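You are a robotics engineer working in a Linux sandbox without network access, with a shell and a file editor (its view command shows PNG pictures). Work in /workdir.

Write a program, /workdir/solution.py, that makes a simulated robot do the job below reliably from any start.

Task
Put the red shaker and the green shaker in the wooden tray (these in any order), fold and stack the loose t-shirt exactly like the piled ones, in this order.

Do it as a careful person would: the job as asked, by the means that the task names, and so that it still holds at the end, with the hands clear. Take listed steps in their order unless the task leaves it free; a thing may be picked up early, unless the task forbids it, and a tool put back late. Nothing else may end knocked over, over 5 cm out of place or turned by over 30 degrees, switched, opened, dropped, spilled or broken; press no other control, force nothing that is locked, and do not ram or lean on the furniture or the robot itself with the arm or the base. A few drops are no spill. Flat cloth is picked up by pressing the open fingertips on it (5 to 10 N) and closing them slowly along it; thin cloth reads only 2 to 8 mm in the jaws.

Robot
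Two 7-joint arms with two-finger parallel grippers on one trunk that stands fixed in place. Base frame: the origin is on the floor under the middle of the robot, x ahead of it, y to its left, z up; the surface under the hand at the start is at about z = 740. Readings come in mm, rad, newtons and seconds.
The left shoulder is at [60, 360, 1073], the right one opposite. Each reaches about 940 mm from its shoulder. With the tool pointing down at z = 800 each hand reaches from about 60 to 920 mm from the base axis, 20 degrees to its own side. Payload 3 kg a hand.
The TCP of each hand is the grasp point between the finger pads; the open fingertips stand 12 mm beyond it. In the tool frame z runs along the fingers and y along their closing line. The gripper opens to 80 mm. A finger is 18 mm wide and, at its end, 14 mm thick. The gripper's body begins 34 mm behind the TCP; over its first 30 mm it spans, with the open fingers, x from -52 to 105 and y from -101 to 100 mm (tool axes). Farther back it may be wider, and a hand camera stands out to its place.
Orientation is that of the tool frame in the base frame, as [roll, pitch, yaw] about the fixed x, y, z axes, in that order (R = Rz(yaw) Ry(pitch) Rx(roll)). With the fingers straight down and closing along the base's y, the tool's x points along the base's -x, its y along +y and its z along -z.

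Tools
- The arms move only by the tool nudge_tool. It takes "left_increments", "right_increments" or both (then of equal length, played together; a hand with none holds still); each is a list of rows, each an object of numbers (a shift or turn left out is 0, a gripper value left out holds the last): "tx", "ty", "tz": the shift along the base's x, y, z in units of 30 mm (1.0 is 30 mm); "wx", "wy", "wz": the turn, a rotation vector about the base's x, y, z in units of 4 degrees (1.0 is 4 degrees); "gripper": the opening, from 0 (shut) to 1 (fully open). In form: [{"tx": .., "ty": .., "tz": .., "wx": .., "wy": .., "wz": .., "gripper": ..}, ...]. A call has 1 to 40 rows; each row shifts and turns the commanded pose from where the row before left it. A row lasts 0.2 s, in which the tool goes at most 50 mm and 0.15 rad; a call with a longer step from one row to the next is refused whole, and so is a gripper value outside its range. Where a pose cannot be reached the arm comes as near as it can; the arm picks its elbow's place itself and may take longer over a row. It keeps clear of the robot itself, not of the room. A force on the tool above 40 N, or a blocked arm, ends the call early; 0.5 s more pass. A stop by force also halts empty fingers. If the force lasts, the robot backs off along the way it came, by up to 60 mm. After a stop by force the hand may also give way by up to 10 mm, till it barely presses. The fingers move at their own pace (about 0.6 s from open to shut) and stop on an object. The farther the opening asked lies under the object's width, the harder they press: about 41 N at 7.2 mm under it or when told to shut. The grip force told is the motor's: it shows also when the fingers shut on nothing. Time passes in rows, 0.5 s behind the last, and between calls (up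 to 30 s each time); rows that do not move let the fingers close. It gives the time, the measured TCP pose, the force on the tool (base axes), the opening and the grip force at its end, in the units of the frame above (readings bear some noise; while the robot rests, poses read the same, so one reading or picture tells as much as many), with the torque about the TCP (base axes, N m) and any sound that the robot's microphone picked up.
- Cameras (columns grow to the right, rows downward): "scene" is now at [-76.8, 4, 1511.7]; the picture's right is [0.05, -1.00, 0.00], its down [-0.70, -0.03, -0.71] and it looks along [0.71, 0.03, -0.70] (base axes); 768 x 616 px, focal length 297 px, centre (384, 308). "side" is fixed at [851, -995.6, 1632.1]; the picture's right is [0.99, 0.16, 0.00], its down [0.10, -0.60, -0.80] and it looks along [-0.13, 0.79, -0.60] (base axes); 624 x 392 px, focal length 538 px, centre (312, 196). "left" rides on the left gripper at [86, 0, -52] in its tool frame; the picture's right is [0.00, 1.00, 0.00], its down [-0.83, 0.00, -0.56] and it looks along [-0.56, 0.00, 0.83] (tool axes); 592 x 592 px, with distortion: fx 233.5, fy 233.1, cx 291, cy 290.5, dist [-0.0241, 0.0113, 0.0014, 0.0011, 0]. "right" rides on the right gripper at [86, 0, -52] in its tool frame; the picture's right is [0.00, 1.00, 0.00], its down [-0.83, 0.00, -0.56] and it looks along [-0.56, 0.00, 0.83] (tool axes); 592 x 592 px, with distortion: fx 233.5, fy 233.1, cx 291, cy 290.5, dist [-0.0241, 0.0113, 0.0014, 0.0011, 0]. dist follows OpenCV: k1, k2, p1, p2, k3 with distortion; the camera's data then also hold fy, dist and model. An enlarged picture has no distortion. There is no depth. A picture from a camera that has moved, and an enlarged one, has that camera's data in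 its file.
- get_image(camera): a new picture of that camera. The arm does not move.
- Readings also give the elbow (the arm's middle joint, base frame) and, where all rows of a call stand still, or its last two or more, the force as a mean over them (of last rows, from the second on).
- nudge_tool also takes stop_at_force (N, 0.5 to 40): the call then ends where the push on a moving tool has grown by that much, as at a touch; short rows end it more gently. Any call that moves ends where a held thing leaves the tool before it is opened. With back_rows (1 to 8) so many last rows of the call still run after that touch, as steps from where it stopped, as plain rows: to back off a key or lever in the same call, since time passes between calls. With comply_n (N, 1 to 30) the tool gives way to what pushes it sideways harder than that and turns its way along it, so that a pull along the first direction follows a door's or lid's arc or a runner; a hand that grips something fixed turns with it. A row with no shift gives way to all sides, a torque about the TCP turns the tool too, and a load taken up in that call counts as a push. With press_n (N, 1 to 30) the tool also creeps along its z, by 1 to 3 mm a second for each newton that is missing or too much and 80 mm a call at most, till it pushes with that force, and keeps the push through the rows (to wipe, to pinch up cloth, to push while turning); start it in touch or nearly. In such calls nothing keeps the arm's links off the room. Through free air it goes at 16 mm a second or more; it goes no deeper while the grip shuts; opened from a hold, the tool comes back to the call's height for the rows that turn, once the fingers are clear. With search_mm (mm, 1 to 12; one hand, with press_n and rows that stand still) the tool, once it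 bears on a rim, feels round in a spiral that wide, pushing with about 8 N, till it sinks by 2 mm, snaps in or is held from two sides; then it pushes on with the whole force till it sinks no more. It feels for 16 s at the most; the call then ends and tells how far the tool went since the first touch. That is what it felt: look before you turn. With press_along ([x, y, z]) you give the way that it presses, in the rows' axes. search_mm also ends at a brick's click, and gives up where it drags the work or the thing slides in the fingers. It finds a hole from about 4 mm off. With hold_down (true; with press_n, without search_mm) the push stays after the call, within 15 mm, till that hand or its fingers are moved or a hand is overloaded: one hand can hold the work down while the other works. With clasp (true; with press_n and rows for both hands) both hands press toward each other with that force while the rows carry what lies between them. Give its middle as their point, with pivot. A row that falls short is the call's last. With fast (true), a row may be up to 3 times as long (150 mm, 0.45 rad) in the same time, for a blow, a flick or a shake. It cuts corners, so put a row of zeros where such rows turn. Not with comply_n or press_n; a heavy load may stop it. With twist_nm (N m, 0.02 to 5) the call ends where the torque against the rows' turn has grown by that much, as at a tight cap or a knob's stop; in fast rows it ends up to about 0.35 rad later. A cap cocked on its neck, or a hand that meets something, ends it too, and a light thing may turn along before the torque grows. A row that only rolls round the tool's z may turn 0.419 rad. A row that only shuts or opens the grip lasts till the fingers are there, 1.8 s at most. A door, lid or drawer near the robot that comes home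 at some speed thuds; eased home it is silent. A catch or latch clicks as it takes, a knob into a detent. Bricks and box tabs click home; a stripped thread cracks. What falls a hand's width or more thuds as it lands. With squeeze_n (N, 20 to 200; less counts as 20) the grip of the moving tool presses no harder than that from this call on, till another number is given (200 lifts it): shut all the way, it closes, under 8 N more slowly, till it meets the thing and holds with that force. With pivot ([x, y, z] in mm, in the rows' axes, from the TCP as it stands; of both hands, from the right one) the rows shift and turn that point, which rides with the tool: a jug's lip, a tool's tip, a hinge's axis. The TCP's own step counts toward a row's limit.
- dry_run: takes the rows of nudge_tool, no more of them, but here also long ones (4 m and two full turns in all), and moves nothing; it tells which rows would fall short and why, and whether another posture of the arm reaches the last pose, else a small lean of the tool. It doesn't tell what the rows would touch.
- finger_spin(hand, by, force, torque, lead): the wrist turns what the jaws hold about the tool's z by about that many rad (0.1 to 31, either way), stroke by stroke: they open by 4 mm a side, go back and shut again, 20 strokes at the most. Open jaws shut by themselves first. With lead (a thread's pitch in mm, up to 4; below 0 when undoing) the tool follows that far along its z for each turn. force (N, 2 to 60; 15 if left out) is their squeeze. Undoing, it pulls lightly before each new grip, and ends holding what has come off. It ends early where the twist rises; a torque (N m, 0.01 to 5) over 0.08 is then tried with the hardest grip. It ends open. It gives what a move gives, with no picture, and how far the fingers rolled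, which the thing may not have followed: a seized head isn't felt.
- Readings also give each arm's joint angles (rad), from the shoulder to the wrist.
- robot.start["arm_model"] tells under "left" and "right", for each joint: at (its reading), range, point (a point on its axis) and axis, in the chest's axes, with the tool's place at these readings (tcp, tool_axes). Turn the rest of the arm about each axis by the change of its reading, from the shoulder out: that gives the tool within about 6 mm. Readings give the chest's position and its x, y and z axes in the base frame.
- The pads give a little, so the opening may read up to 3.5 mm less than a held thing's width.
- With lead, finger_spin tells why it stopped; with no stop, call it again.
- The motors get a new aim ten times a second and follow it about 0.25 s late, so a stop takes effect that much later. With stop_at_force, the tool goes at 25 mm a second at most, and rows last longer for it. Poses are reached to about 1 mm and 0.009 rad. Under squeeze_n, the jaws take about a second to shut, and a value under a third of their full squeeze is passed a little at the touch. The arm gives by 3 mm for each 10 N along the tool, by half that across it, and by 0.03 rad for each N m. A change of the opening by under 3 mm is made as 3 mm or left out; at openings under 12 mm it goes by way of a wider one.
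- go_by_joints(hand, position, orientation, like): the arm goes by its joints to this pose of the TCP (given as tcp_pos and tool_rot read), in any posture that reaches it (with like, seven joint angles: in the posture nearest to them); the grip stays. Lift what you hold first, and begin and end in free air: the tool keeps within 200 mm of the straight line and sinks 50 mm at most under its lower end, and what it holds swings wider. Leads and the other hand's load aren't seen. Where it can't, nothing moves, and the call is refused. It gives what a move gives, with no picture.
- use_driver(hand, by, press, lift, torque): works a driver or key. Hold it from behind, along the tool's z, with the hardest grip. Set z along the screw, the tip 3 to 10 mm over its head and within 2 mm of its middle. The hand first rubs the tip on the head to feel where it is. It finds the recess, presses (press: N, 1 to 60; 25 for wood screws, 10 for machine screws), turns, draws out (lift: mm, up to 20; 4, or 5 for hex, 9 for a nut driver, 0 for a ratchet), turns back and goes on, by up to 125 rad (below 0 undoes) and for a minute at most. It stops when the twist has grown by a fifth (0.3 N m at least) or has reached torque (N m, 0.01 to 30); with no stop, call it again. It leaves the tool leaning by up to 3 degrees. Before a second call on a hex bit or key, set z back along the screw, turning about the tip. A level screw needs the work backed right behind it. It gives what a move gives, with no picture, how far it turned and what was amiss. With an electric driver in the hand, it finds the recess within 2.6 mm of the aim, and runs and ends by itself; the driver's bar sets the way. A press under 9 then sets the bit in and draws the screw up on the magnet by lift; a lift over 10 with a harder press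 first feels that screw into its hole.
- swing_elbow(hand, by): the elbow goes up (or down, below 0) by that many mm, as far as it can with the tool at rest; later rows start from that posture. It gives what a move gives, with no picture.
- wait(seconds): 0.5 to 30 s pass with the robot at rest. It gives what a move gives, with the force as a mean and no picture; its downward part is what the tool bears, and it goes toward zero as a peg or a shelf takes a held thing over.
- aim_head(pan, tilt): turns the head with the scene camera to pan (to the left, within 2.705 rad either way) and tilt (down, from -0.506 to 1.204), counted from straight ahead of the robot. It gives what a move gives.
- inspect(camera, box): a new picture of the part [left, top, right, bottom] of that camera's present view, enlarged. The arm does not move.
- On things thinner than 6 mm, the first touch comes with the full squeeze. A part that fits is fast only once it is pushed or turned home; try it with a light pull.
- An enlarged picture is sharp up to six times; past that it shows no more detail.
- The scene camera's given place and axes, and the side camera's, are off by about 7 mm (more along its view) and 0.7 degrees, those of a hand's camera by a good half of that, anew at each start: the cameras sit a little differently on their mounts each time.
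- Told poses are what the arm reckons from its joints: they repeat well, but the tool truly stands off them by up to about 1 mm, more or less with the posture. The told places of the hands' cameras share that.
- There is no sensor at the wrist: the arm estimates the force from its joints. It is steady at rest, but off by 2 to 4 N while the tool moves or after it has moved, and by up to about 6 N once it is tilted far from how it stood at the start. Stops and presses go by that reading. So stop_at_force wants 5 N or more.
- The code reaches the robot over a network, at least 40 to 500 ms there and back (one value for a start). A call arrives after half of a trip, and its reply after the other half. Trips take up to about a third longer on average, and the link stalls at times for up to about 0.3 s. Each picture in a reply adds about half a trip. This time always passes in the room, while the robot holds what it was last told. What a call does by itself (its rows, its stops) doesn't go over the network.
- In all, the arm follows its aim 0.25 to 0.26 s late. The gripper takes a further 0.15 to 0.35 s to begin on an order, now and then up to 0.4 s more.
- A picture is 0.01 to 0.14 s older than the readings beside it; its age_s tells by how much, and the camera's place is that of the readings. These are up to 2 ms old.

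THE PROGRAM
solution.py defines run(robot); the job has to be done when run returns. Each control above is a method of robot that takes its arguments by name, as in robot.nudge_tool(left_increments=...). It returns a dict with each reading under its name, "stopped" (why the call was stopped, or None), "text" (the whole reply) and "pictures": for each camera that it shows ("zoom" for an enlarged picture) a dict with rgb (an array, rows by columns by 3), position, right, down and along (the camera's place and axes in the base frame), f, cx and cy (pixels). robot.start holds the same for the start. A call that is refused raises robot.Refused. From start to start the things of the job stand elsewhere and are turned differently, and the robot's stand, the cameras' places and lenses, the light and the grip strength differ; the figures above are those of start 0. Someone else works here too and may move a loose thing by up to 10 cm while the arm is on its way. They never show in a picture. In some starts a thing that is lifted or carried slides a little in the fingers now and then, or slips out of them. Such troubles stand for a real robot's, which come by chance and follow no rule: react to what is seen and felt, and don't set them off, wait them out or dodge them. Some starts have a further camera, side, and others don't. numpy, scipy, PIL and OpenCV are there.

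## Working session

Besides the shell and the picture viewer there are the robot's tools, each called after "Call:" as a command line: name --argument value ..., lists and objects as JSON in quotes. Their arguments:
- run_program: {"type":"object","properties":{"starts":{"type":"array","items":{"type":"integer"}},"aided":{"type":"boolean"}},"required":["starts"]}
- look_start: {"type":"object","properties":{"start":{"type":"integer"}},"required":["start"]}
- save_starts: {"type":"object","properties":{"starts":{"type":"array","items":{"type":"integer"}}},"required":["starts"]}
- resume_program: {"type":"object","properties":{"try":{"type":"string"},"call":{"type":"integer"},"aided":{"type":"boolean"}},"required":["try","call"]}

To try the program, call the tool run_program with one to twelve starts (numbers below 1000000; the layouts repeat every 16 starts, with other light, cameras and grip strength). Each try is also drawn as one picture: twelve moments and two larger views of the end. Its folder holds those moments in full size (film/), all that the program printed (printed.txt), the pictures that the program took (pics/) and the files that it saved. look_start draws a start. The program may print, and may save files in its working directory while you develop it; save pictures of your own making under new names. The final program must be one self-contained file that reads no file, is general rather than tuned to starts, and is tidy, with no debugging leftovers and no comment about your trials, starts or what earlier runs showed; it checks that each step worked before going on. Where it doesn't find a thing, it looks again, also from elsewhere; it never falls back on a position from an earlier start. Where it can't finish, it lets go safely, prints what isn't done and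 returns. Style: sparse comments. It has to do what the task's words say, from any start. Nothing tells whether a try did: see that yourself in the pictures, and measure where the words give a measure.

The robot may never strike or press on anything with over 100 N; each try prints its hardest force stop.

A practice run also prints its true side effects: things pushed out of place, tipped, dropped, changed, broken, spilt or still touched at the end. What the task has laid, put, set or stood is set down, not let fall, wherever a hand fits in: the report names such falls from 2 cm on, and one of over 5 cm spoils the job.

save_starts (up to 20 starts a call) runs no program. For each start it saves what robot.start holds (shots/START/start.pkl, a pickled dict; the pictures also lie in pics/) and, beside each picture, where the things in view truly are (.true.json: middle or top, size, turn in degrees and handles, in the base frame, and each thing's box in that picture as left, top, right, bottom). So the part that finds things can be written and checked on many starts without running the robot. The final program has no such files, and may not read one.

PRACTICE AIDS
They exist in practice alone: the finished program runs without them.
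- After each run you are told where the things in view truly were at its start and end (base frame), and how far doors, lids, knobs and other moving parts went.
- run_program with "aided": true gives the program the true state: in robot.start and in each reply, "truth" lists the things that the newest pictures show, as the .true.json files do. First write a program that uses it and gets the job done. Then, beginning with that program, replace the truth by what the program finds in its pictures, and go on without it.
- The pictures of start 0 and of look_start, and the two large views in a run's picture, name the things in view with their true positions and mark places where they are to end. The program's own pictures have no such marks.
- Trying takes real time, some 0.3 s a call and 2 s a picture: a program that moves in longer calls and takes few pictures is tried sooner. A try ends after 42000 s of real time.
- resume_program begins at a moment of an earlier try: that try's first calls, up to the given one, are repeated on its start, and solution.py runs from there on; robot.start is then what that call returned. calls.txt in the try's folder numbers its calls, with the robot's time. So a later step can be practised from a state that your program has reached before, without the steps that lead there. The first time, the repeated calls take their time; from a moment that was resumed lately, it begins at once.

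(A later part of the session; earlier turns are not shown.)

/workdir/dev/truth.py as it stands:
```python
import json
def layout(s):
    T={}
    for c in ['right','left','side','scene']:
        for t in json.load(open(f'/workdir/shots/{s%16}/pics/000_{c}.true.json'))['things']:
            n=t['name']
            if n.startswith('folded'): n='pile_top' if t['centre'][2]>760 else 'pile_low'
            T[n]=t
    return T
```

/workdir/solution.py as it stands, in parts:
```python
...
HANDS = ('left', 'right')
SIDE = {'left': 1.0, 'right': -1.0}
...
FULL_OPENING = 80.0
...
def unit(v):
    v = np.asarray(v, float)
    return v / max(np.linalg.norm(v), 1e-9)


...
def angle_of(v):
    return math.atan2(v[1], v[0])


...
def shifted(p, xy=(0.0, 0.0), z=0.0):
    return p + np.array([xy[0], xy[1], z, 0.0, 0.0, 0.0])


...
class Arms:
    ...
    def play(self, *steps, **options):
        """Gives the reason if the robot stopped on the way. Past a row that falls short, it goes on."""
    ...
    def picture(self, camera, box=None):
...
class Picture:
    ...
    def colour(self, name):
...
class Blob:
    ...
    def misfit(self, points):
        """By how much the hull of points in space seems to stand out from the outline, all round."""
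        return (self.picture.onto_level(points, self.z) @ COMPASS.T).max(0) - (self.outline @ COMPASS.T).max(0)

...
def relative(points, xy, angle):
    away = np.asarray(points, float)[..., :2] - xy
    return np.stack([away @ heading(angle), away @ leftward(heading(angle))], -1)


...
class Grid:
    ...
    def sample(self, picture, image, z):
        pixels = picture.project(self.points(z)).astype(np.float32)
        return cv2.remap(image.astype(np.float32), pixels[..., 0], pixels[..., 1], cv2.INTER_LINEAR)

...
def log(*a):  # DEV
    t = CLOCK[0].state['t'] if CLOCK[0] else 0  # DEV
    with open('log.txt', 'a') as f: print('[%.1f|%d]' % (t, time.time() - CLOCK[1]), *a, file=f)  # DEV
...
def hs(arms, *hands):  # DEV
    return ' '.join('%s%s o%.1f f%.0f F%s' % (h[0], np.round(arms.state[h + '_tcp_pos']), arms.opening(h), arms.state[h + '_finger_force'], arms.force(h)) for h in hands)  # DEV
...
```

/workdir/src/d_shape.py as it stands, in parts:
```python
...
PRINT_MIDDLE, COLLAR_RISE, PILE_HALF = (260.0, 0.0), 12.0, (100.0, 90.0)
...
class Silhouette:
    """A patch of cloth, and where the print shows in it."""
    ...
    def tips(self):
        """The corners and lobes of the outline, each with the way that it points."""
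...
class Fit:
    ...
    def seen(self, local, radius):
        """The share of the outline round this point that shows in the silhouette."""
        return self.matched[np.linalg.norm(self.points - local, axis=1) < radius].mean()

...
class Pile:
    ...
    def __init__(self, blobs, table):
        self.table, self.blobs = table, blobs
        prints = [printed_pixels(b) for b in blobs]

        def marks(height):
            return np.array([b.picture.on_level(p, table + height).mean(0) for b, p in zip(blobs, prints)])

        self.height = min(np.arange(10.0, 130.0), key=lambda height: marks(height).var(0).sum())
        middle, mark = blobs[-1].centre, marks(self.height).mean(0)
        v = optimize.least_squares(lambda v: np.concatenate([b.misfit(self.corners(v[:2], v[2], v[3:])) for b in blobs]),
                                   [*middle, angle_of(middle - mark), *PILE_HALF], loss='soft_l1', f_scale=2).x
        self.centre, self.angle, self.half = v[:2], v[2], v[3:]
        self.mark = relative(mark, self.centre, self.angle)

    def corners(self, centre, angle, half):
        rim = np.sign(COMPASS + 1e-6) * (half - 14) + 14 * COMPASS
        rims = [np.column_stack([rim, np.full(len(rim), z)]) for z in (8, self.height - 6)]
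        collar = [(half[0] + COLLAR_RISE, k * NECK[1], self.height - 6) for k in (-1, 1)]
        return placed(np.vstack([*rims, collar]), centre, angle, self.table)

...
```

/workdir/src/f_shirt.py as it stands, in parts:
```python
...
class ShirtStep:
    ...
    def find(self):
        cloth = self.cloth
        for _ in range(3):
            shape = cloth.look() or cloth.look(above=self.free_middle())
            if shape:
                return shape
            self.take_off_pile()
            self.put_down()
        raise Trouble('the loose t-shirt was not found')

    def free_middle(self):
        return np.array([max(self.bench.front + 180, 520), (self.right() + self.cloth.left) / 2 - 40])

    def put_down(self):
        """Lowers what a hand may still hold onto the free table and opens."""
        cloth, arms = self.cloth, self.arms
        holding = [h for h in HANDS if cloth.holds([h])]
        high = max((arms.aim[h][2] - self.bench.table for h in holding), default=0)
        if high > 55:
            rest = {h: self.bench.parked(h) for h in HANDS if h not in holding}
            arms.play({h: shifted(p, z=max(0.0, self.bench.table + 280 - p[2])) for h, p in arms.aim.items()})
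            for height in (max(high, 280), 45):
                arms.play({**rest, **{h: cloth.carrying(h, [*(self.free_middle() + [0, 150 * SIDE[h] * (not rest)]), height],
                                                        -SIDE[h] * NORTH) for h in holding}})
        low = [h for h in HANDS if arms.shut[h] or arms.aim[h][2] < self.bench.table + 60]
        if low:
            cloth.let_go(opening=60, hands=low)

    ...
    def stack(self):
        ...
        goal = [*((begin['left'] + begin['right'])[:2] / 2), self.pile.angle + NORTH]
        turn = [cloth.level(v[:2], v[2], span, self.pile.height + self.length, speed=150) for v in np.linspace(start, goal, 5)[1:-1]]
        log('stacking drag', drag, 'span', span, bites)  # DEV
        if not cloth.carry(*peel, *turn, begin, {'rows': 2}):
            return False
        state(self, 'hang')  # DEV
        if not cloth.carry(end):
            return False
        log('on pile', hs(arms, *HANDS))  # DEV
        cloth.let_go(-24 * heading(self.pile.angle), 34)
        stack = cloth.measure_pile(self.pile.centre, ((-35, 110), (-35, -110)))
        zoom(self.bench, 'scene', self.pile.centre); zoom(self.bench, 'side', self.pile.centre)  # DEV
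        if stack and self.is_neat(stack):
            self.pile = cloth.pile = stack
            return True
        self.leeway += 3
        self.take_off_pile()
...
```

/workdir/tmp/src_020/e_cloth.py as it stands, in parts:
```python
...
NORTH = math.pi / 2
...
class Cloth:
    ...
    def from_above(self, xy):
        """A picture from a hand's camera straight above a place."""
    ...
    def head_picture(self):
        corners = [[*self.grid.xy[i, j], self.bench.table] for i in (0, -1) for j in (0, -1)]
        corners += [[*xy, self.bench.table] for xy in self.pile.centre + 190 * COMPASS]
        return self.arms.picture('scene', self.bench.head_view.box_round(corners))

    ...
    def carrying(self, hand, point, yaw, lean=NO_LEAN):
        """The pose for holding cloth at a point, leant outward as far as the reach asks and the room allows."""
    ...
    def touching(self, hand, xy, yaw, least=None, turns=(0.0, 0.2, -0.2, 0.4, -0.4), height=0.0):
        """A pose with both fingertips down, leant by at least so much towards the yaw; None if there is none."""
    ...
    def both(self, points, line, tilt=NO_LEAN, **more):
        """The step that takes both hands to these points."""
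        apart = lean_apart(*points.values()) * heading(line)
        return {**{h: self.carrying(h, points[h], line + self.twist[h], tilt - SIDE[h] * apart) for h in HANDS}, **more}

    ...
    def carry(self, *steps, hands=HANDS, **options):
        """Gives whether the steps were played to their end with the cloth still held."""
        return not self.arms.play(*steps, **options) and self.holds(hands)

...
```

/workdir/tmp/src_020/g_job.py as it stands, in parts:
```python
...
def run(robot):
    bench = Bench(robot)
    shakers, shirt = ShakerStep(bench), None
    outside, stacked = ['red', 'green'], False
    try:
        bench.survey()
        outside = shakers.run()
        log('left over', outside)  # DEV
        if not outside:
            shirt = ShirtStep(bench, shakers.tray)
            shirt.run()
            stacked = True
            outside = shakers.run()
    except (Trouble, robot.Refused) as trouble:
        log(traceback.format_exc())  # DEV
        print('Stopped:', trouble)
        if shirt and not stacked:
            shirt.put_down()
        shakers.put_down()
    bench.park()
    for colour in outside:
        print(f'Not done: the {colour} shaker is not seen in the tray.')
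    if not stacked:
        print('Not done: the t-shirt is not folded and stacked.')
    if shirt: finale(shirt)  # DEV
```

```bash
cd /workdir; (timeout 550 python dev/mock.py 0 1 2 3 4 5 6 7 > tmp/mock_a.txt 2>&1 &) ; M=a timeout 550 python dev/mock.py 8 9 10 11 12 13 14 15 > tmp/mock_b.txt 2>&1; sleep 15; cut -c1-260 tmp/mock_a.txt tmp/mock_b.txt; head -30 runs/020_start48/calls.txt | cut -c1-200; ls runs/020_start48/pics | head
```

```text
8 ok t 244 trail spread run om_hem _sides stack pushed 0 ['hem way 10 30 1.04 460 [644.98 -51.02] [598.25 414.64] ['] [{'right': (-3, array([458.57, 412.8 , 765.6 ,   0.1 ,   0.22,   0.36]))}]
9 ok t 212 trail spread om_hem _sides stack pushed 0 ['hem way 10 55 1.09 460 [ 647.24 -115.58] [598.28 372.47]'] []
10 ok t 243 trail spread run om_hem _sides stack pushed 0 ['hem way 10 55 1.09 460 [ 647.52 -184.42] [598.55 303.63]'] []
11 ok t 212 trail spread om_hem _sides stack pushed 0 ['hem way 40 30 1.04 460 [645.02 -14.72] [598.3  450.94] ['] [{'right': (-4, array([457.5 , 446.76, 795.34,   0.1 ,   0.32,   0.58]))}]
12 ok t 243 trail spread run om_hem _sides stack pushed 0 ['hem way 10 55 1.09 460 [ 647.21 -155.87] [598.24 332.18]'] [{'right': (1, array([460.73, 334.47, 764.37,   0.1 ,   0.03,   0.  ]))}]
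13 ok t 243 trail spread om_hem _sides stack pushed 4 ['hem way 10 55 1.09 460 [ 585.47 -245.05] [536.5 243. ] ['] [{'right near': (0, array([ 346., -398., 1070.,    0.,    0.,    0.]))}, {'left near': (0, array([ 341.,  422., 1080.,   -0.,    0.,   -0.]))}]
14 ok t 244 trail spread run om_hem _sides stack pushed 0 ['hem way 10 30 1.04 460 [645.15 -48.07] [598.43 417.59] ['] [{'right': (-6, array([458.59, 415.73, 765.6 ,   0.1 ,   0.21,   0.36]))}]
15 ok t 211 trail spread om_hem _sides stack pushed 0 ['hem way 10 55 1.09 460 [ 585.23 -192.55] [536.26 295.5 ]'] [{'right near': (0, array([ 346., -385., 1070.,    0.,    0.,    0.]))}, {'left near': (0, array([ 329.,  464., 1090.,   -0.,    0.,   -0.]))}]
1 3.6 s nudge_tool
2 3.8 s inspect
3 5.2 s aim_head
4 5.4 s get_image
5 5.7 s inspect
6 9.5 s nudge_tool
7 9.7 s get_image
8 10.0 s get_image
9 12.3 s nudge_tool
10 12.4 s get_image
11 12.8 s get_image
12 15.0 s nudge_tool
13 15.2 s get_image
14 15.5 s get_image
15 18.5 s nudge_tool
16 18.7 s get_image
17 19.1 s get_image
18 28.2 s nudge_tool
19 30.9 s nudge_tool
20 33.1 s nudge_tool
21 37.5 s nudge_tool
22 40.2 s nudge_tool
23 41.7 s nudge_tool
24 45.4 s nudge_tool
25 47.1 s go_by_joints
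26 47.3 s inspect
27 52.3 s nudge_tool
28 52.5 s get_image
29 55.7 s nudge_tool
30 55.9 s get_image
000_left.json
000_left.png
000_right.json
000_right.png
000_scene.json
000_scene.png
000_side.json
000_side.png
002_zoom.json
002_zoom.png
```

```bash
cd /workdir; sleep 30; cut -c1-260 tmp/mock_a.txt; pgrep -fa mock
```

```text
0 ok t 243 trail spread run om_hem _sides stack pushed 0 ['hem way 10 55 1.09 460 [ 647.35 -119.36] [598.38 368.69]'] []
1 ok t 212 trail spread om_hem _sides stack pushed 0 ['hem way 10 55 1.09 460 [647.39 -97.43] [598.42 390.62] ['] []
2 ok t 244 trail spread run om_hem _sides stack pushed 0 ['hem way 10 30 1.04 460 [645.15 -67.18] [598.43 398.48] ['] []
3 ok t 227 trail spread om_hem _sides stack pushed 15 ['hem way 10 55 1.09 460 [ 597.14 -194.05] [548.18 294.  ]'] []
4 ok t 275 trail spread run om_hem _sides stack pushed 5 ['hem way 10 55 1.04 425 [ 578.85 -286.94] [535.77 142.5 ]'] [{'left near': (0, array([ 340.,  417., 1080.,   -0.,    0.,   -0.]))}]
5 ok t 212 trail spread om_hem _sides stack pushed 0 ['hem way 10 30 1.04 460 [645.14 -56.58] [598.42 409.08] ['] [{'right': (2, array([458.57, 407.24, 765.6 ,   0.1 ,   0.22,   0.36]))}]
6 ok t 244 trail spread run om_hem _sides stack pushed 0 ['hem way 10 30 1.09 460 [647.42 -70.74] [598.46 417.31] ['] [{'right': (-5, array([458.59, 415.45, 765.6 ,   0.1 ,   0.21,   0.36]))}]
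7 ok t 212 trail spread om_hem _sides stack pushed 0 ['hem way 10 55 1.09 460 [647.43 -78.42] [598.47 409.63] ['] [{'right': (1, array([458.57, 407.78, 765.6 ,   0.1 ,   0.22,   0.36]))}]
```

```bash
cd /workdir; cat > dev/final.sh <<'E'
#!/bin/bash
cd /workdir; cat src/a_core.py src/a2_calib.py src/b_shakers.py src/c_bench.py src/[d-x]_*.py | grep -v '# DEV$' > tmp/final.py
python3 - <<'P'
import re
s=open('/workdir/tmp/final.py').read()
s=re.sub(r'\n+(# -{20,} )',r'\n\n\n\1',s).rstrip()+'\n'
open('/workdir/solution.py','w').write(s)
P
python3 -m py_compile solution.py
E
chmod +x dev/final.sh; cp solution.py tmp/dev_solution.py; dev/final.sh; wc solution.py; grep -n "DEV\|log(\|pickle\|CLOCK\|open(" solution.py; python -m pyflakes solution.py 2>&1 | head; python - <<'E'
import ast,builtins,re,collections
src=open('/workdir/solution.py').read(); t=ast.parse(src)
names=collections.Counter(re.findall(r'[A-Za-z_]\w*',src))
defs=set()
for n in ast.walk(t):
    if isinstance(n,(ast.FunctionDef,ast.ClassDef)): defs.add(n.name)
    elif isinstance(n,ast.Name) and isinstance(n.ctx,ast.Store): defs.add(n.id)
    elif isinstance(n,ast.arg): defs.add(n.arg)
    elif isinstance(n,ast.alias): defs.add(n.asname or n.name)
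    elif isinstance(n,ast.ExceptHandler) and n.name: defs.add(n.name)
print('undefined',{n.id for n in ast.walk(t) if isinstance(n,ast.Name)}-defs-set(dir(builtins)))
print('once',[d for d in defs if names[d]==1])
for f in ast.walk(t):
    if isinstance(f,ast.FunctionDef):
        st={n.id for n in ast.walk(f) if isinstance(n,ast.Name) and isinstance(n.ctx,ast.Store)}|{a.arg for a in f.args.args}
        ld={n.id for n in ast.walk(f) if isinstance(n,ast.Name) and isinstance(n.ctx,ast.Load)}
        if st-ld-{'_','self'}: print('unused in',f.name,st-ld-{'_','self'})
attrs=collections.defaultdict(set)
for n in ast.walk(t):
    if isinstance(n,ast.Attribute): attrs[n.attr].add(type(n.ctx).__name__)
print('attrs never read',[a for a,c in attrs.items() if 'Load' not in c])
print('long lines',sorted(len(l) for l in src.split('\n'))[-8:], sum(len(l)>120 for l in src.split('\n')))
E
```

```text
 1684 10424 87552 solution.py
225:        level = np.log(cv2.GaussianBlur(self.rgb.astype(np.float32), (0, 0), 0.8) + 6)
481:        cost = abs(math.log(size)) * 0.6 + 2 * (1 - blob.solidity) + (1 - on_table)
python3.13: No module named pyflakes
undefined set()
once []
unused in stack {'arms'}
attrs never read []
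long lines [125, 125, 126, 127, 129, 133, 136, 140] 21
```

```bash
cd /workdir; awk 'length>120 {print FILENAME":"FNR": "$0}' src/[a-g]*.py | grep -v '# DEV$'
```

```text
src/d_shape.py:31:     return Silhouette(grid, ndimage.binary_fill_holes(labels == areas.argmax()), printed) if areas.max() > 4000 else None
src/d_shape.py:154:         hems = [Fit(fit.shape, fit.place((along, 0)), fit.angle, part=corner) for along in ((0, 40, -40) if opened else (0,))]
src/d_shape.py:162:         shoulders = [f for f, a in zip(shoulders, angles) if abs(f.angle - a) < 0.25 and f.seen((385, k * 135), 60) > 0.8
src/d_shape.py:198:         v = optimize.least_squares(lambda v: np.concatenate([b.misfit(self.corners(v[:2], v[2], v[3:])) for b in blobs]),
src/d_shape.py:217:             if misfit < tolerance and (np.linalg.norm(v[:2] - self.centre) > least or abs(v[2] - self.angle) > least / 120):
src/e_cloth.py:66:         cloth = ndimage.binary_dilation(grid.sample(picture, picture.colour('yellow'), bench.table) > 0.5, iterations=15)
src/e_cloth.py:91:         picture, level = self.head_picture() if above is None else self.from_above(above), self.bench.table + thickness / 2
src/e_cloth.py:140:             if (np.abs(relative(p, thing.centre, thing.angle)) < thing.half + 28).all() and p[2] < self.bench.table + height:
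src/e_cloth.py:209:         return not stopped and all(np.linalg.norm(d[:2]) < 7 and (thickness is None or d[2] < thickness + 12) for d in off)
src/f_shirt.py:80:                 arms.play({**rest, **{h: cloth.carrying(h, [*(self.free_middle() + [0, 150 * SIDE[h] * (not rest)]), height],
src/f_shirt.py:94:         tips = sorted(shape.tips(), key=lambda t: -self.liked @ unit(t[0] - shape.centre) - math.dist(t[0], shape.centre))
src/f_shirt.py:99:             p = self.cloth.touching('left', xy, bearing - math.pi * (math.cos(way - bearing) > 0), turns=(0.0, 0.2, 0.4))
src/f_shirt.py:119:         options = (cloth.pair_poses({'left': end, 'right': xy - 14 * way}) for xy, way in tips[:2] if math.dist(xy, end) > 260)
src/f_shirt.py:166:             steps = [cloth.level(end - run, line, span, top), cloth.level(end - run / 2, line, span, top / 2 + 5, speed=200),
src/f_shirt.py:183:         turn = [cloth.level(v[:2], v[2], span, height) for v in np.linspace([*above, cloth.line], [*begin, line], 4)[:-1]]
src/f_shirt.py:184:         if cloth.carry(cloth.level(middle, cloth.line, span, 50, speed=140), turn[0], {'rows': 4}, *turn[1:], high, {'rows': 3}, *down):
src/f_shirt.py:248:         if not self.cloth.carry(*[self.cloth.both(dict(zip(ways, points)), NORTH, speed=150) for points in zip(*ways.values())]):
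src/f_shirt.py:270:         return (self.cloth.level(end + (hang + drag) * way, pile.angle + NORTH, span, pile.height + hang + 5, speed=150),
src/f_shirt.py:285:         before, after = (cloth.at('right', [*(touch + go * way), 9], angle_of(-way), lean * way) for go in (-16, abs(shift)))
src/f_shirt.py:288:         stop = arms.play({'right': shifted(before, z=75), 'grip': {'right': FULL_OPENING}}) or arms.play({'right': before}, stop_at_force=8)
src/f_shirt.py:337:         turn = [cloth.level(v[:2], v[2], span, self.pile.height + self.length, speed=150) for v in np.linspace(start, goal, 5)[1:-1]]
```

```bash
cd /workdir; cp -r src tmp/src_021pre; python - <<'E'
def sub(p,*pairs):
    s=open(p).read()
    for a,b in pairs:
        assert s.count(a)==1,(p,a,s.count(a))
        s=s.replace(a,b)
    open(p,'w').write(s)
sub('src/d_shape.py',
("""    return Silhouette(grid, ndimage.binary_fill_holes(labels == areas.argmax()), printed) if areas.max() > 4000 else None
""","""    if areas.max() <= 4000:
        return None
    return Silhouette(grid, ndimage.binary_fill_holes(labels == areas.argmax()), printed)
"""),
("""part=corner) for along in ((0, 40, -40) if opened else (0,))]""","""part=corner)
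                for along in ((0, 40, -40) if opened else (0,))]"""),
("""        shoulders = [f for f, a in zip(shoulders, angles) if abs(f.angle - a) < 0.25 and f.seen((385, k * 135), 60) > 0.8
""","""        shoulders = [f for f, a in zip(shoulders, angles)
                     if abs(f.angle - a) < 0.25 and f.seen((385, k * 135), 60) > 0.8
"""),
("""        self.height = min(np.arange(10.0, 130.0)""","""        def misfit(v):
            return np.concatenate([b.misfit(self.corners(v[:2], v[2], v[3:])) for b in blobs])

        self.height = min(np.arange(10.0, 130.0)"""),
("""        v = optimize.least_squares(lambda v: np.concatenate([b.misfit(self.corners(v[:2], v[2], v[3:])) for b in blobs]),
                                   [*middle, angle_of(middle - mark), *PILE_HALF], loss='soft_l1', f_scale=2).x
""","""        v = optimize.least_squares(misfit, [*middle, angle_of(middle - mark), *PILE_HALF], loss='soft_l1', f_scale=2).x
"""),
("""            if misfit < tolerance and (np.linalg.norm(v[:2] - self.centre) > least or abs(v[2] - self.angle) > least / 120):
""","""            moved = max(math.dist(v[:2], self.centre), 120 * abs(v[2] - self.angle))
            if misfit < tolerance and moved > least:
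"""))
sub('src/e_cloth.py',
("""        cloth = ndimage.binary_dilation(grid.sample(picture, picture.colour('yellow'), bench.table) > 0.5, iterations=15)
""","""        cloth = grid.sample(picture, picture.colour('yellow'), bench.table) > 0.5
        cloth = ndimage.binary_dilation(cloth, iterations=15)
"""),
("""        picture, level = self.head_picture() if above is None else self.from_above(above), self.bench.table + thickness / 2
""","""        picture = self.head_picture() if above is None else self.from_above(above)
        level = self.bench.table + thickness / 2
"""),
("""            if (np.abs(relative(p, thing.centre, thing.angle)) < thing.half + 28).all() and p[2] < self.bench.table + height:
""","""            fingers_over = (np.abs(relative(p, thing.centre, thing.angle)) < thing.half + 28).all()
            if fingers_over and p[2] < self.bench.table + height:
"""),
("""        return not stopped and all(np.linalg.norm(d[:2]) < 7 and (thickness is None or d[2] < thickness + 12) for d in off)
""","""        return not stopped and all(np.linalg.norm(d[:2]) < 7 and (thickness is None or d[2] < thickness + 12)
                                   for d in off)
"""))
sub('src/f_shirt.py',
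("""            for height in (max(high, 280), 45):
                arms.play({**rest, **{h: cloth.carrying(h, [*(self.free_middle() + [0, 150 * SIDE[h] * (not rest)]), height],
                                                        -SIDE[h] * NORTH) for h in holding}})
""","""            spots = {h: self.free_middle() + [0, 0 if rest else 150 * SIDE[h]] for h in holding}
            for z in (max(high, 280), 45):
                arms.play({**rest, **{h: cloth.carrying(h, [*xy, z], -SIDE[h] * NORTH) for h, xy in spots.items()}})
"""),
("""        tips = sorted(shape.tips(), key=lambda t: -self.liked @ unit(t[0] - shape.centre) - math.dist(t[0], shape.centre))
""","""        tips = sorted(shape.tips(),
                      key=lambda t: -self.liked @ unit(t[0] - shape.centre) - math.dist(t[0], shape.centre))
"""),
("""            p = self.cloth.touching('left', xy, bearing - math.pi * (math.cos(way - bearing) > 0), turns=(0.0, 0.2, 0.4))
""","""            yaw = bearing - math.pi * (math.cos(way - bearing) > 0)
            p = self.cloth.touching('left', xy, yaw, turns=(0.0, 0.2, 0.4))
"""),
("""'right': xy - 14 * way}) for xy, way in tips[:2] if math.dist(xy, end) > 260)""","""'right': xy - 14 * way})
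                   for xy, way in tips[:2] if math.dist(xy, end) > 260)"""),
("""            steps = [cloth.level(end - run, line, span, top), cloth.level(end - run / 2""","""            steps = [cloth.level(end - run, line, span, top),
                     cloth.level(end - run / 2"""),
("""        turn = [cloth.level(v[:2], v[2], span, height) for v in np.linspace([*above, cloth.line], [*begin, line], 4)[:-1]]
        if cloth.carry(cloth.level(middle, cloth.line, span, 50, speed=140), turn[0], {'rows': 4}, *turn[1:], high, {'rows': 3}, *down):
""","""        lift = cloth.level(middle, cloth.line, span, 50, speed=140)
        turn = [cloth.level(v[:2], v[2], span, height)
                for v in np.linspace([*above, cloth.line], [*begin, line], 4)[:-1]]
        if cloth.carry(lift, turn[0], {'rows': 4}, *turn[1:], high, {'rows': 3}, *down):
"""),
("""        if not self.cloth.carry(*[self.cloth.both(dict(zip(ways, points)), NORTH, speed=150) for points in zip(*ways.values())]):
""","""        steps = [self.cloth.both(dict(zip(ways, points)), NORTH, speed=150) for points in zip(*ways.values())]
        if not self.cloth.carry(*steps):
"""),
("""        return (self.cloth.level(end + (hang + drag) * way, pile.angle + NORTH, span, pile.height + hang + 5, speed=150),
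                self.cloth.level(end, pile.angle + NORTH, span, pile.height + 25, tilt=0.35 * way, speed=130))
""","""        line = pile.angle + NORTH
        return (self.cloth.level(end + (hang + drag) * way, line, span, pile.height + hang + 5, speed=150),
                self.cloth.level(end, line, span, pile.height + 25, tilt=0.35 * way, speed=130))
"""),
("""angle_of(-way), lean * way) for go in (-16, abs(shift)))""","""angle_of(-way), lean * way)
                         for go in (-16, abs(shift)))"""),
("""        stop = arms.play({'right': shifted(before, z=75), 'grip': {'right': FULL_OPENING}}) or arms.play({'right': before}, stop_at_force=8)
        if not stop:
            stop = arms.play({'right': after}, stop_at_force=15)
        log('pushed', shift, stop, arms""","""        stopped = arms.play({'right': shifted(before, z=75), 'grip': {'right': FULL_OPENING}})
        if not stopped and not arms.play({'right': before}, stop_at_force=8):
            arms.play({'right': after}, stop_at_force=15)
        log('pushed', shift, stopped, arms"""),
("""self.pile.height + self.length, speed=150) for v in np.linspace(start, goal, 5)[1:-1]]""","""self.pile.height + self.length, speed=150)
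                for v in np.linspace(start, goal, 5)[1:-1]]"""),
("""        cloth, arms = self.cloth, self.arms
        fit = bites = None
""","""        cloth = self.cloth
        fit = bites = None
"""),
("log('on pile', hs(arms, *HANDS))","log('on pile', hs(self.arms, *HANDS))"))
sub('src/g_job.py',("except (Trouble, robot.Refused) as trouble","except (Trouble, robot.Refused, ValueError) as trouble"))
E
dev/build.sh; cp solution.py tmp/dev_solution.py; (timeout 550 python dev/mock.py 0 4 > tmp/mock_a.txt 2>&1 &) ; M=a timeout 550 python dev/mock.py 11 13 > tmp/mock_b.txt 2>&1; sleep 20; cut -c1-200 tmp/mock_a.txt tmp/mock_b.txt; dev/final.sh; awk 'length>120' solution.py; wc solution.py; grep -n "#" solution.py; tail -28 solution.py
```

```text
11 ok t 212 trail spread om_hem _sides stack pushed 0 ['hem way 40 30 1.04 460 [645.02 -14.72] [598.3  450.94] ['] [{'right': (-4, array([457.5 , 446.76, 795.34,   0.1 ,   0.32,   0.58]))}]
13 ok t 243 trail spread om_hem _sides stack pushed 4 ['hem way 10 55 1.09 460 [ 585.47 -245.05] [536.5 243. ] ['] [{'right near': (0, array([ 346., -398., 1070.,    0.,    0.,    0.]))}, {'left near'
 1705 10450 87905 solution.py
65:# ---------------------------------------------------------------- arms
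212:# ---------------------------------------------------------------- pictures
347:# ---------------------------------------------------------------- camera calibration
463:# ---------------------------------------------------------------- shakers
572:# ---------------------------------------------------------------- the work place
804:        # The held shaker hides what lies on the side away from the camera.
835:# ---------------------------------------------------------------- the shirt's shape
837:# One half of the flat shirt: along its axis from the hem, and sideways.
1059:# ---------------------------------------------------------------- handling cloth
1319:# ---------------------------------------------------------------- the shirt
1335:        # Hem and shoulders unroll a little on the way to the pile, so they are folded in further.
1642:        # Lifting towards the collar drags the hem's half along, which keeps its flaps shut.
1682:# ---------------------------------------------------------------- the job
        if p is not None and cloth.pinch({'right': p}, {'right': 50}):
            cloth.carry({'right': cloth.carrying('right', [*xy, 470], p[3]), 'speed': 150}, hands=['right'])


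# ---------------------------------------------------------------- the job

def run(robot):
    bench = Bench(robot)
    shakers, shirt = ShakerStep(bench), None
    outside, stacked = ['red', 'green'], False
    try:
        bench.survey()
        outside = shakers.run()
        if not outside:
            shirt = ShirtStep(bench, shakers.tray)
            shirt.run()
            stacked = True
            outside = shakers.run()
    except (Trouble, robot.Refused, ValueError) as trouble:
        print('Stopped:', trouble)
        if shirt and not stacked:
            shirt.put_down()
        shakers.put_down()
    bench.park()
    for colour in outside:
        print(f'Not done: the {colour} shaker is not seen in the tray.')
    if not stacked:
        print('Not done: the t-shirt is not folded and stacked.')
```

```bash
cd /workdir; mkdir -p tmp/src_021; cp src/*.py tmp/src_021/; cp solution.py tmp/final_021.py; md5sum solution.py
```

```text
d52cf4122b74eff6ab3a0de3c6ad3f59  solution.py
```

Call:
run_program --starts '[100,101,102,103,104,105,106,107,108,109,110,111]'

```text
start 100: the program ran to its end; ended at 601 s after 243 calls; force stops 0; side effects: club pile was pushed out of place; picture: runs/021_start100/film.png
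truly, at the start (base frame, mm): red shaker middle [440.0, -247.0, 760.0], turned 49.0 degrees; shaker tray top [828.0, -458.0, 745.0], turned -97.0 degrees; green shaker middle [636.0, -346.0, 760.0], turned 76.0 degrees; yellow t-shirt middle [580.0, -176.0, 766.0], its own corners (two of the hem, then the upper outer ends) [[599.0, -180.0, 741.0], [555.0, -129.0, 741.0], [527.0, -98.0, 745.0], [659.0, -236.0, 741.0]], the middle of its top edge [558.0, -63.0, 741.0], 24% lying open; folded yellow t-shirt middle [506.0, -555.0, 771.0], turned -89.0 degrees; tension nut middle [499.0, 299.0, 818.0], turned -90.0 degrees; folded yellow t-shirt middle [516.0, -551.0, 750.0], turned -92.0 degrees; drum hoop middle [560.0, 385.0, 806.0], turned -90.0 degrees; mesh head middle [549.0, 385.0, 800.0], turned -90.0 degrees
truly, at the end (base frame, mm): red shaker middle [820.0, -447.0, 764.0], turned -73.0 degrees; shaker tray top [828.0, -458.0, 745.0], turned -97.0 degrees; green shaker middle [843.0, -484.0, 764.0], turned -68.0 degrees; yellow t-shirt middle [627.0, -28.0, 747.0], its own corners (two of the hem, then the upper outer ends) [[423.0, -170.0, 749.0], [435.0, 142.0, 750.0], [750.0, 188.0, 742.0], [721.0, -276.0, 749.0]], the middle of its top edge [688.0, -43.0, 742.0], 75% lying open; scrap tray middle [474.0, 585.0, 755.0], turned -90.0 degrees; folded yellow t-shirt middle [500.0, -449.0, 771.0], turned -88.0 degrees; folded yellow t-shirt middle [512.0, -448.0, 750.0], turned -88.0 degrees; drum hoop middle [560.0, 385.0, 806.0], turned -90.0 degrees; mesh head middle [549.0, 385.0, 800.0], turned -90.0 degrees; pickup ring middle [525.0, -735.0, 744.0], turned -90.0 degrees
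truly, parts that move: second window handle turns from 0 (shut) to 90 (open) degrees: 0 at the start, 0 to 0 on the way, 0 at the end
Stopped: there is no room to lay the t-shirt out
Not done: the t-shirt is not folded and stacked.

start 101: the program ran to its end; ended at 379 s after 149 calls; force stops 0; side effects: none; picture: runs/021_start101/film.png
truly, at the start (base frame, mm): red shaker middle [553.0, 179.0, 760.0], turned 110.0 degrees; shaker tray top [850.0, -93.0, 745.0], turned -96.0 degrees; green shaker middle [665.0, 40.0, 760.0], turned -125.0 degrees; yellow t-shirt middle [692.0, 272.0, 766.0], its own corners (two of the hem, then the upper outer ends) [[707.0, 261.0, 741.0], [689.0, 325.0, 741.0], [678.0, 365.0, 745.0], [737.0, 183.0, 741.0]], the middle of its top edge [721.0, 383.0, 741.0], 24% lying open; folded yellow t-shirt middle [599.0, -139.0, 771.0], turned -90.0 degrees; folded yellow t-shirt middle [609.0, -136.0, 750.0], turned -93.0 degrees; pickup ring middle [625.0, -335.0, 744.0], turned -90.0 degrees; gold pickup middle [760.0, -335.0, 752.0], turned -90.0 degrees; pickup ring middle [625.0, -420.0, 744.0], turned -90.0 degrees; wooden tray middle [850.0, -93.0, 757.0], turned -96.0 degrees
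truly, at the end (base frame, mm): red shaker middle [842.0, -113.0, 764.0], turned -52.0 degrees; shaker tray top [850.0, -93.0, 745.0], turned -96.0 degrees; green shaker middle [873.0, -65.0, 764.0], turned 100.0 degrees; yellow t-shirt middle [594.0, -140.0, 795.0], its own corners (two of the hem, then the upper outer ends) [[688.0, -89.0, 787.0], [695.0, -174.0, 787.0], [642.0, -135.0, 786.0], [633.0, -194.0, 809.0]], the middle of its top edge [704.0, -152.0, 784.0], 26% lying open; tension nut middle [599.0, 698.0, 818.0], turned -90.0 degrees

start 102: the program ran to its end; ended at 705 s after 258 calls; force stops 0; side effects: none; picture: runs/021_start102/film.png
truly, at the start (base frame, mm): red shaker middle [771.0, 68.0, 760.0], turned 60.0 degrees; shaker tray top [897.0, -81.0, 745.0], turned -123.0 degrees; green shaker middle [571.0, 43.0, 760.0], turned 69.0 degrees; yellow t-shirt middle [722.0, 197.0, 766.0], its own corners (two of the hem, then the upper outer ends) [[740.0, 190.0, 741.0], [706.0, 248.0, 741.0], [684.0, 284.0, 745.0], [788.0, 123.0, 741.0]], the middle of its top edge [722.0, 312.0, 741.0], 24% lying open; folded yellow t-shirt middle [599.0, -158.0, 771.0], turned -85.0 degrees; folded yellow t-shirt middle [611.0, -151.0, 750.0], turned -88.0 degrees; pickup ring middle [625.0, -335.0, 744.0], turned -90.0 degrees; gold pickup middle [760.0, -335.0, 752.0], turned -90.0 degrees
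truly, at the end (base frame, mm): red shaker middle [892.0, -113.0, 764.0], turned 136.0 degrees; shaker tray top [897.0, -81.0, 745.0], turned -123.0 degrees; green shaker middle [884.0, -61.0, 764.0], turned 105.0 degrees; yellow t-shirt middle [597.0, -160.0, 795.0], its own corners (two of the hem, then the upper outer ends) [[687.0, -121.0, 794.0], [692.0, -205.0, 787.0], [645.0, -156.0, 786.0], [647.0, -213.0, 799.0]], the middle of its top edge [709.0, -146.0, 782.0], 28% lying open; tension nut middle [599.0, 698.0, 818.0], turned -90.0 degrees

start 103: the program ran to its end; ended at 389 s after 156 calls; force stops 0; side effects: none; picture: runs/021_start103/film.png
truly, at the start (base frame, mm): red shaker middle [686.0, -15.0, 760.0], turned 7.0 degrees; shaker tray top [857.0, -125.0, 745.0], turned -73.0 degrees; green shaker middle [519.0, 27.0, 760.0], turned -27.0 degrees; yellow t-shirt middle [756.0, 156.0, 766.0], its own corners (two of the hem, then the upper outer ends) [[773.0, 147.0, 741.0], [746.0, 208.0, 741.0], [728.0, 246.0, 745.0], [814.0, 75.0, 741.0]], the middle of its top edge [769.0, 270.0, 741.0], 24% lying open; folded yellow t-shirt middle [605.0, -183.0, 771.0], turned -89.0 degrees; folded yellow t-shirt middle [615.0, -179.0, 750.0], turned -91.0 degrees; pickup ring middle [625.0, -385.0, 744.0], turned -90.0 degrees; wooden tray middle [857.0, -125.0, 757.0], turned -73.0 degrees; gold pickup middle [760.0, -385.0, 752.0], turned -90.0 degrees; pickup ring middle [625.0, -470.0, 744.0], turned -90.0 degrees
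truly, at the end (base frame, mm): red shaker middle [884.0, -143.0, 764.0], turned -56.0 degrees; shaker tray top [857.0, -125.0, 745.0], turned -73.0 degrees; green shaker middle [842.0, -119.0, 764.0], turned -60.0 degrees; yellow t-shirt middle [595.0, -186.0, 794.0], its own corners (two of the hem, then the upper outer ends) [[694.0, -140.0, 790.0], [704.0, -216.0, 788.0], [645.0, -150.0, 795.0], [641.0, -237.0, 804.0]], the middle of its top edge [703.0, -182.0, 786.0], 27% lying open; tension nut middle [599.0, 649.0, 818.0], turned -90.0 degrees

start 104: the program ran to its end; ended at 2044 s after 630 calls; force stops 0; side effects: none; picture: runs/021_start104/film.png
truly, at the start (base frame, mm): red shaker middle [591.0, 67.0, 760.0], turned 32.0 degrees; shaker tray top [904.0, -156.0, 745.0], turned -82.0 degrees; green shaker middle [727.0, 46.0, 760.0], turned 9.0 degrees; yellow t-shirt middle [708.0, 271.0, 766.0], its own corners (two of the hem, then the upper outer ends) [[726.0, 265.0, 741.0], [691.0, 322.0, 741.0], [668.0, 357.0, 745.0], [776.0, 200.0, 741.0]], the middle of its top edge [705.0, 386.0, 741.0], 24% lying open; folded yellow t-shirt middle [593.0, -137.0, 771.0], turned -87.0 degrees; folded yellow t-shirt middle [604.0, -132.0, 750.0], turned -90.0 degrees; pickup ring middle [625.0, -335.0, 744.0], turned -90.0 degrees; gold pickup middle [760.0, -335.0, 752.0], turned -90.0 degrees; pickup ring middle [625.0, -420.0, 744.0], turned -90.0 degrees; black pickup middle [760.0, -420.0, 752.0], turned -90.0 degrees
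truly, at the end (base frame, mm): red shaker middle [896.0, -169.0, 764.0], turned 104.0 degrees; shaker tray top [904.0, -155.0, 745.0], turned -82.0 degrees; green shaker middle [922.0, -124.0, 764.0], turned 89.0 degrees; yellow t-shirt middle [581.0, 232.0, 745.0], its own corners (two of the hem, then the upper outer ends) [[683.0, 463.0, 750.0], [530.0, 448.0, 759.0], [626.0, 123.0, 749.0], [795.0, 132.0, 745.0]], the middle of its top edge [548.0, 36.0, 742.0], 71% lying open; tension nut middle [599.0, 699.0, 818.0], turned -90.0 degrees
Stopped: the t-shirt could not be folded neatly
Not done: the t-shirt is not folded and stacked.

start 105: the program ran to its end; ended at 470 s after 190 calls; force stops 1, the hardest at 40 N; side effects: none; picture: runs/021_start105/film.png
truly, at the start (base frame, mm): red shaker middle [636.0, -18.0, 760.0], turned 80.0 degrees; shaker tray top [948.0, -215.0, 745.0], turned -89.0 degrees; green shaker middle [563.0, 34.0, 760.0], turned 107.0 degrees; yellow t-shirt middle [699.0, 142.0, 766.0], its own corners (two of the hem, then the upper outer ends) [[714.0, 131.0, 741.0], [699.0, 196.0, 741.0], [689.0, 237.0, 745.0], [740.0, 53.0, 741.0]], the middle of its top edge [733.0, 252.0, 741.0], 23% lying open; folded yellow t-shirt middle [595.0, -229.0, 771.0], turned -85.0 degrees; folded yellow t-shirt middle [607.0, -221.0, 750.0], turned -88.0 degrees; pickup ring middle [625.0, -435.0, 744.0], turned -90.0 degrees; tension nut middle [599.0, 598.0, 818.0], turned -90.0 degrees
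truly, at the end (base frame, mm): red shaker middle [928.0, -182.0, 764.0], turned -94.0 degrees; shaker tray top [942.0, -212.0, 745.0], turned -87.0 degrees; green shaker middle [941.0, -236.0, 764.0], turned 115.0 degrees; yellow t-shirt middle [591.0, -236.0, 796.0], its own corners (two of the hem, then the upper outer ends) [[680.0, -197.0, 789.0], [681.0, -282.0, 786.0], [648.0, -204.0, 789.0], [646.0, -281.0, 810.0]], the middle of its top edge [706.0, -220.0, 783.0], 28% lying open; tension nut middle [599.0, 598.0, 818.0], turned -90.0 degrees

start 106: the program ran to its end; ended at 359 s after 136 calls; force stops 0; side effects: none; picture: runs/021_start106/film.png
truly, at the start (base frame, mm): red shaker middle [535.0, -93.0, 760.0], turned -81.0 degrees; shaker tray top [905.0, -243.0, 745.0], turned -94.0 degrees; green shaker middle [611.0, -182.0, 760.0], turned 162.0 degrees; yellow t-shirt middle [724.0, 51.0, 766.0], its own corners (two of the hem, then the upper outer ends) [[739.0, 39.0, 741.0], [726.0, 104.0, 741.0], [717.0, 145.0, 745.0], [762.0, -41.0, 741.0]], the middle of its top edge [762.0, 159.0, 741.0], 24% lying open; folded yellow t-shirt middle [592.0, -344.0, 771.0], turned -89.0 degrees; folded yellow t-shirt middle [602.0, -340.0, 750.0], turned -92.0 degrees; pickup ring middle [625.0, -535.0, 744.0], turned -90.0 degrees; gold pickup middle [760.0, -535.0, 752.0], turned -90.0 degrees; pickup ring middle [625.0, -620.0, 744.0], turned -90.0 degrees; tension nut middle [599.0, 499.0, 818.0], turned -90.0 degrees; black pickup middle [760.0, -620.0, 752.0], turned -90.0 degrees
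truly, at the end (base frame, mm): red shaker middle [889.0, -262.0, 764.0], turned -80.0 degrees; shaker tray top [905.0, -243.0, 745.0], turned -94.0 degrees; green shaker middle [917.0, -217.0, 764.0], turned 100.0 degrees; yellow t-shirt middle [588.0, -345.0, 795.0], its own corners (two of the hem, then the upper outer ends) [[681.0, -300.0, 790.0], [679.0, -397.0, 786.0], [653.0, -368.0, 787.0], [628.0, -379.0, 810.0]], the middle of its top edge [701.0, -344.0, 783.0], 28% lying open; tension nut middle [599.0, 499.0, 818.0], turned -90.0 degrees; drum hoop middle [660.0, 585.0, 806.0], turned -90.0 degrees

start 107: the program ran to its end; ended at 370 s after 148 calls; force stops 0; side effects: none; picture: runs/021_start107/film.png
truly, at the start (base frame, mm): red shaker middle [626.0, 65.0, 760.0], turned 14.0 degrees; shaker tray top [872.0, -105.0, 745.0], turned -80.0 degrees; green shaker middle [570.0, 212.0, 760.0], turned 118.0 degrees; yellow t-shirt middle [762.0, 241.0, 766.0], its own corners (two of the hem, then the upper outer ends) [[778.0, 232.0, 741.0], [754.0, 294.0, 741.0], [737.0, 333.0, 745.0], [815.0, 158.0, 741.0]], the middle of its top edge [779.0, 355.0, 741.0], 24% lying open; folded yellow t-shirt middle [599.0, -105.0, 771.0], turned -85.0 degrees; folded yellow t-shirt middle [611.0, -97.0, 750.0], turned -87.0 degrees; pickup ring middle [625.0, -285.0, 744.0], turned -90.0 degrees; gold pickup middle [760.0, -285.0, 752.0], turned -90.0 degrees; pickup ring middle [625.0, -370.0, 744.0], turned -90.0 degrees; wooden tray middle [872.0, -105.0, 757.0], turned -80.0 degrees; black pickup middle [760.0, -370.0, 752.0], turned -90.0 degrees
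truly, at the end (base frame, mm): red shaker middle [888.0, -88.0, 764.0], turned -63.0 degrees; shaker tray top [872.0, -105.0, 745.0], turned -80.0 degrees; green shaker middle [869.0, -132.0, 764.0], turned -55.0 degrees; yellow t-shirt middle [595.0, -110.0, 792.0], its own corners (two of the hem, then the upper outer ends) [[682.0, -61.0, 790.0], [696.0, -150.0, 786.0], [647.0, -72.0, 790.0], [653.0, -151.0, 800.0]], the middle of its top edge [708.0, -101.0, 783.0], 29% lying open; tension nut middle [599.0, 749.0, 818.0], turned -90.0 degrees

start 108: the program ran to its end; ended at 362 s after 149 calls; force stops 0; side effects: none; picture: runs/021_start108/film.png
truly, at the start (base frame, mm): red shaker middle [566.0, 47.0, 760.0], turned 44.0 degrees; shaker tray top [903.0, -127.0, 745.0], turned -53.0 degrees; green shaker middle [711.0, -68.0, 760.0], turned 83.0 degrees; yellow t-shirt middle [713.0, 175.0, 766.0], its own corners (two of the hem, then the upper outer ends) [[727.0, 162.0, 741.0], [718.0, 228.0, 741.0], [711.0, 270.0, 745.0], [746.0, 82.0, 741.0]], the middle of its top edge [757.0, 281.0, 741.0], 24% lying open; folded yellow t-shirt middle [604.0, -262.0, 771.0], turned -89.0 degrees; folded yellow t-shirt middle [614.0, -258.0, 750.0], turned -91.0 degrees; pickup ring middle [625.0, -435.0, 744.0], turned -90.0 degrees; tension nut middle [599.0, 599.0, 818.0], turned -90.0 degrees
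truly, at the end (base frame, mm): red shaker middle [899.0, -109.0, 764.0], turned 68.0 degrees; shaker tray top [903.0, -127.0, 745.0], turned -53.0 degrees; green shaker middle [926.0, -145.0, 764.0], turned 84.0 degrees; yellow t-shirt middle [597.0, -260.0, 796.0], its own corners (two of the hem, then the upper outer ends) [[690.0, -225.0, 795.0], [702.0, -304.0, 788.0], [651.0, -283.0, 791.0], [645.0, -317.0, 800.0]], the middle of its top edge [709.0, -249.0, 783.0], 27% lying open; tension nut middle [599.0, 599.0, 818.0], turned -90.0 degrees

start 109: the program ran to its end; ended at 361 s after 155 calls; force stops 0; side effects: none; picture: runs/021_start109/film.png
truly, at the start (base frame, mm): red shaker middle [475.0, -177.0, 760.0], turned 157.0 degrees; shaker tray top [761.0, -417.0, 745.0], turned -113.0 degrees; green shaker middle [648.0, -272.0, 760.0], turned -179.0 degrees; yellow t-shirt middle [596.0, -41.0, 766.0], its own corners (two of the hem, then the upper outer ends) [[612.0, -49.0, 741.0], [585.0, 12.0, 741.0], [567.0, 50.0, 745.0], [654.0, -120.0, 741.0]], the middle of its top edge [607.0, 74.0, 741.0], 24% lying open; folded yellow t-shirt middle [499.0, -447.0, 771.0], turned -94.0 degrees; folded yellow t-shirt middle [509.0, -448.0, 750.0], turned -97.0 degrees; pickup ring middle [525.0, -635.0, 744.0], turned -90.0 degrees; wooden tray middle [761.0, -417.0, 757.0], turned -113.0 degrees; gold pickup middle [660.0, -635.0, 752.0], turned -90.0 degrees
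truly, at the end (base frame, mm): red shaker middle [738.0, -438.0, 764.0], turned 148.0 degrees; shaker tray top [761.0, -417.0, 745.0], turned -113.0 degrees; green shaker middle [762.0, -383.0, 764.0], turned 154.0 degrees; yellow t-shirt middle [493.0, -429.0, 796.0], its own corners (two of the hem, then the upper outer ends) [[592.0, -397.0, 792.0], [586.0, -499.0, 787.0], [542.0, -456.0, 788.0], [541.0, -480.0, 803.0]], the middle of its top edge [603.0, -422.0, 783.0], 28% lying open; tension nut middle [499.0, 399.0, 818.0], turned -90.0 degrees; drum hoop middle [560.0, 485.0, 806.0], turned -90.0 degrees; mesh head middle [549.0, 485.0, 800.0], turned -90.0 degrees; scrap tray middle [474.0, 685.0, 755.0], turned -90.0 degrees; folded yellow t-shirt middle [498.0, -426.0, 771.0], turned -93.0 degrees; pickup ring middle [525.0, -635.0, 744.0], turned -90.0 degrees; pickup ring middle [525.0, -720.0, 744.0], turned -90.0 degrees; folded yellow t-shirt middle [508.0, -427.0, 750.0], turned -95.0 degrees
truly, parts that move: second window handle turns from 0 (shut) to 90 (open) degrees: 0 at the start, 0 to 0 on the way, 0 at the end

start 110: the program ran to its end; ended at 358 s after 146 calls; force stops 0; side effects: none; picture: runs/021_start110/film.png
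truly, at the start (base frame, mm): red shaker middle [702.0, 28.0, 760.0], turned -20.0 degrees; shaker tray top [846.0, -102.0, 745.0], turned -73.0 degrees; green shaker middle [514.0, 107.0, 760.0], turned -120.0 degrees; yellow t-shirt middle [656.0, 220.0, 766.0], its own corners (two of the hem, then the upper outer ends) [[674.0, 213.0, 741.0], [640.0, 271.0, 741.0], [618.0, 307.0, 745.0], [722.0, 146.0, 741.0]], the middle of its top edge [656.0, 335.0, 741.0], 24% lying open; folded yellow t-shirt middle [606.0, -138.0, 771.0], turned -95.0 degrees; folded yellow t-shirt middle [615.0, -139.0, 750.0], turned -97.0 degrees; pickup ring middle [625.0, -335.0, 744.0], turned -90.0 degrees; tension nut middle [599.0, 698.0, 818.0], turned -90.0 degrees; pickup ring middle [625.0, -420.0, 744.0], turned -90.0 degrees; gold pickup middle [760.0, -335.0, 752.0], turned -90.0 degrees
truly, at the end (base frame, mm): red shaker middle [859.0, -85.0, 764.0], turned -57.0 degrees; shaker tray top [844.0, -102.0, 745.0], turned -73.0 degrees; green shaker middle [834.0, -136.0, 764.0], turned -80.0 degrees; yellow t-shirt middle [602.0, -140.0, 795.0], its own corners (two of the hem, then the upper outer ends) [[701.0, -95.0, 788.0], [686.0, -184.0, 786.0], [658.0, -126.0, 788.0], [673.0, -167.0, 807.0]], the middle of its top edge [711.0, -161.0, 791.0], 28% lying open; tension nut middle [599.0, 698.0, 818.0], turned -90.0 degrees

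start 111: the program ran to its end; ended at 685 s after 278 calls; force stops 0; side effects: none; picture: runs/021_start111/film.png
truly, at the start (base frame, mm): red shaker middle [491.0, -185.0, 760.0], turned -65.0 degrees; shaker tray top [801.0, -275.0, 745.0], turned -95.0 degrees; green shaker middle [412.0, -153.0, 760.0], turned 4.0 degrees; yellow t-shirt middle [540.0, 32.0, 766.0], its own corners (two of the hem, then the upper outer ends) [[558.0, 26.0, 741.0], [521.0, 82.0, 741.0], [497.0, 116.0, 745.0], [610.0, -38.0, 741.0]], the middle of its top edge [533.0, 146.0, 741.0], 24% lying open; folded yellow t-shirt middle [451.0, -403.0, 771.0], turned -84.0 degrees; folded yellow t-shirt middle [463.0, -394.0, 750.0], turned -87.0 degrees; pickup ring middle [475.0, -585.0, 744.0], turned -90.0 degrees; gold pickup middle [610.0, -585.0, 752.0], turned -90.0 degrees; tension nut middle [449.0, 449.0, 818.0], turned -90.0 degrees; pickup ring middle [475.0, -670.0, 744.0], turned -90.0 degrees
truly, at the end (base frame, mm): red shaker middle [816.0, -259.0, 764.0], turned -74.0 degrees; shaker tray top [800.0, -275.0, 745.0], turned -96.0 degrees; green shaker middle [779.0, -292.0, 764.0], turned 75.0 degrees; yellow t-shirt middle [451.0, -405.0, 795.0], its own corners (two of the hem, then the upper outer ends) [[542.0, -357.0, 787.0], [550.0, -435.0, 793.0], [516.0, -377.0, 790.0], [506.0, -455.0, 810.0]], the middle of its top edge [557.0, -397.0, 785.0], 27% lying open; tension nut middle [449.0, 449.0, 818.0], turned -90.0 degrees; drum hoop middle [510.0, 535.0, 806.0], turned -90.0 degrees; mesh head middle [499.0, 535.0, 800.0], turned -90.0 degrees; pickup ring middle [475.0, -585.0, 744.0], turned -90.0 degrees; scrap tray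 middle [424.0, 735.0, 755.0], turned -90.0 degrees; pickup ring middle [475.0, -670.0, 744.0], turned -90.0 degrees; folded yellow t-shirt middle [451.0, -403.0, 771.0], turned -84.0 degrees; folded yellow t-shirt middle [463.0, -394.0, 750.0], turned -87.0 degrees
truly, parts that move: second window handle turns from 0 (shut) to 90 (open) degrees: 0 at the start, 0 to 0 on the way, 0 at the end
```

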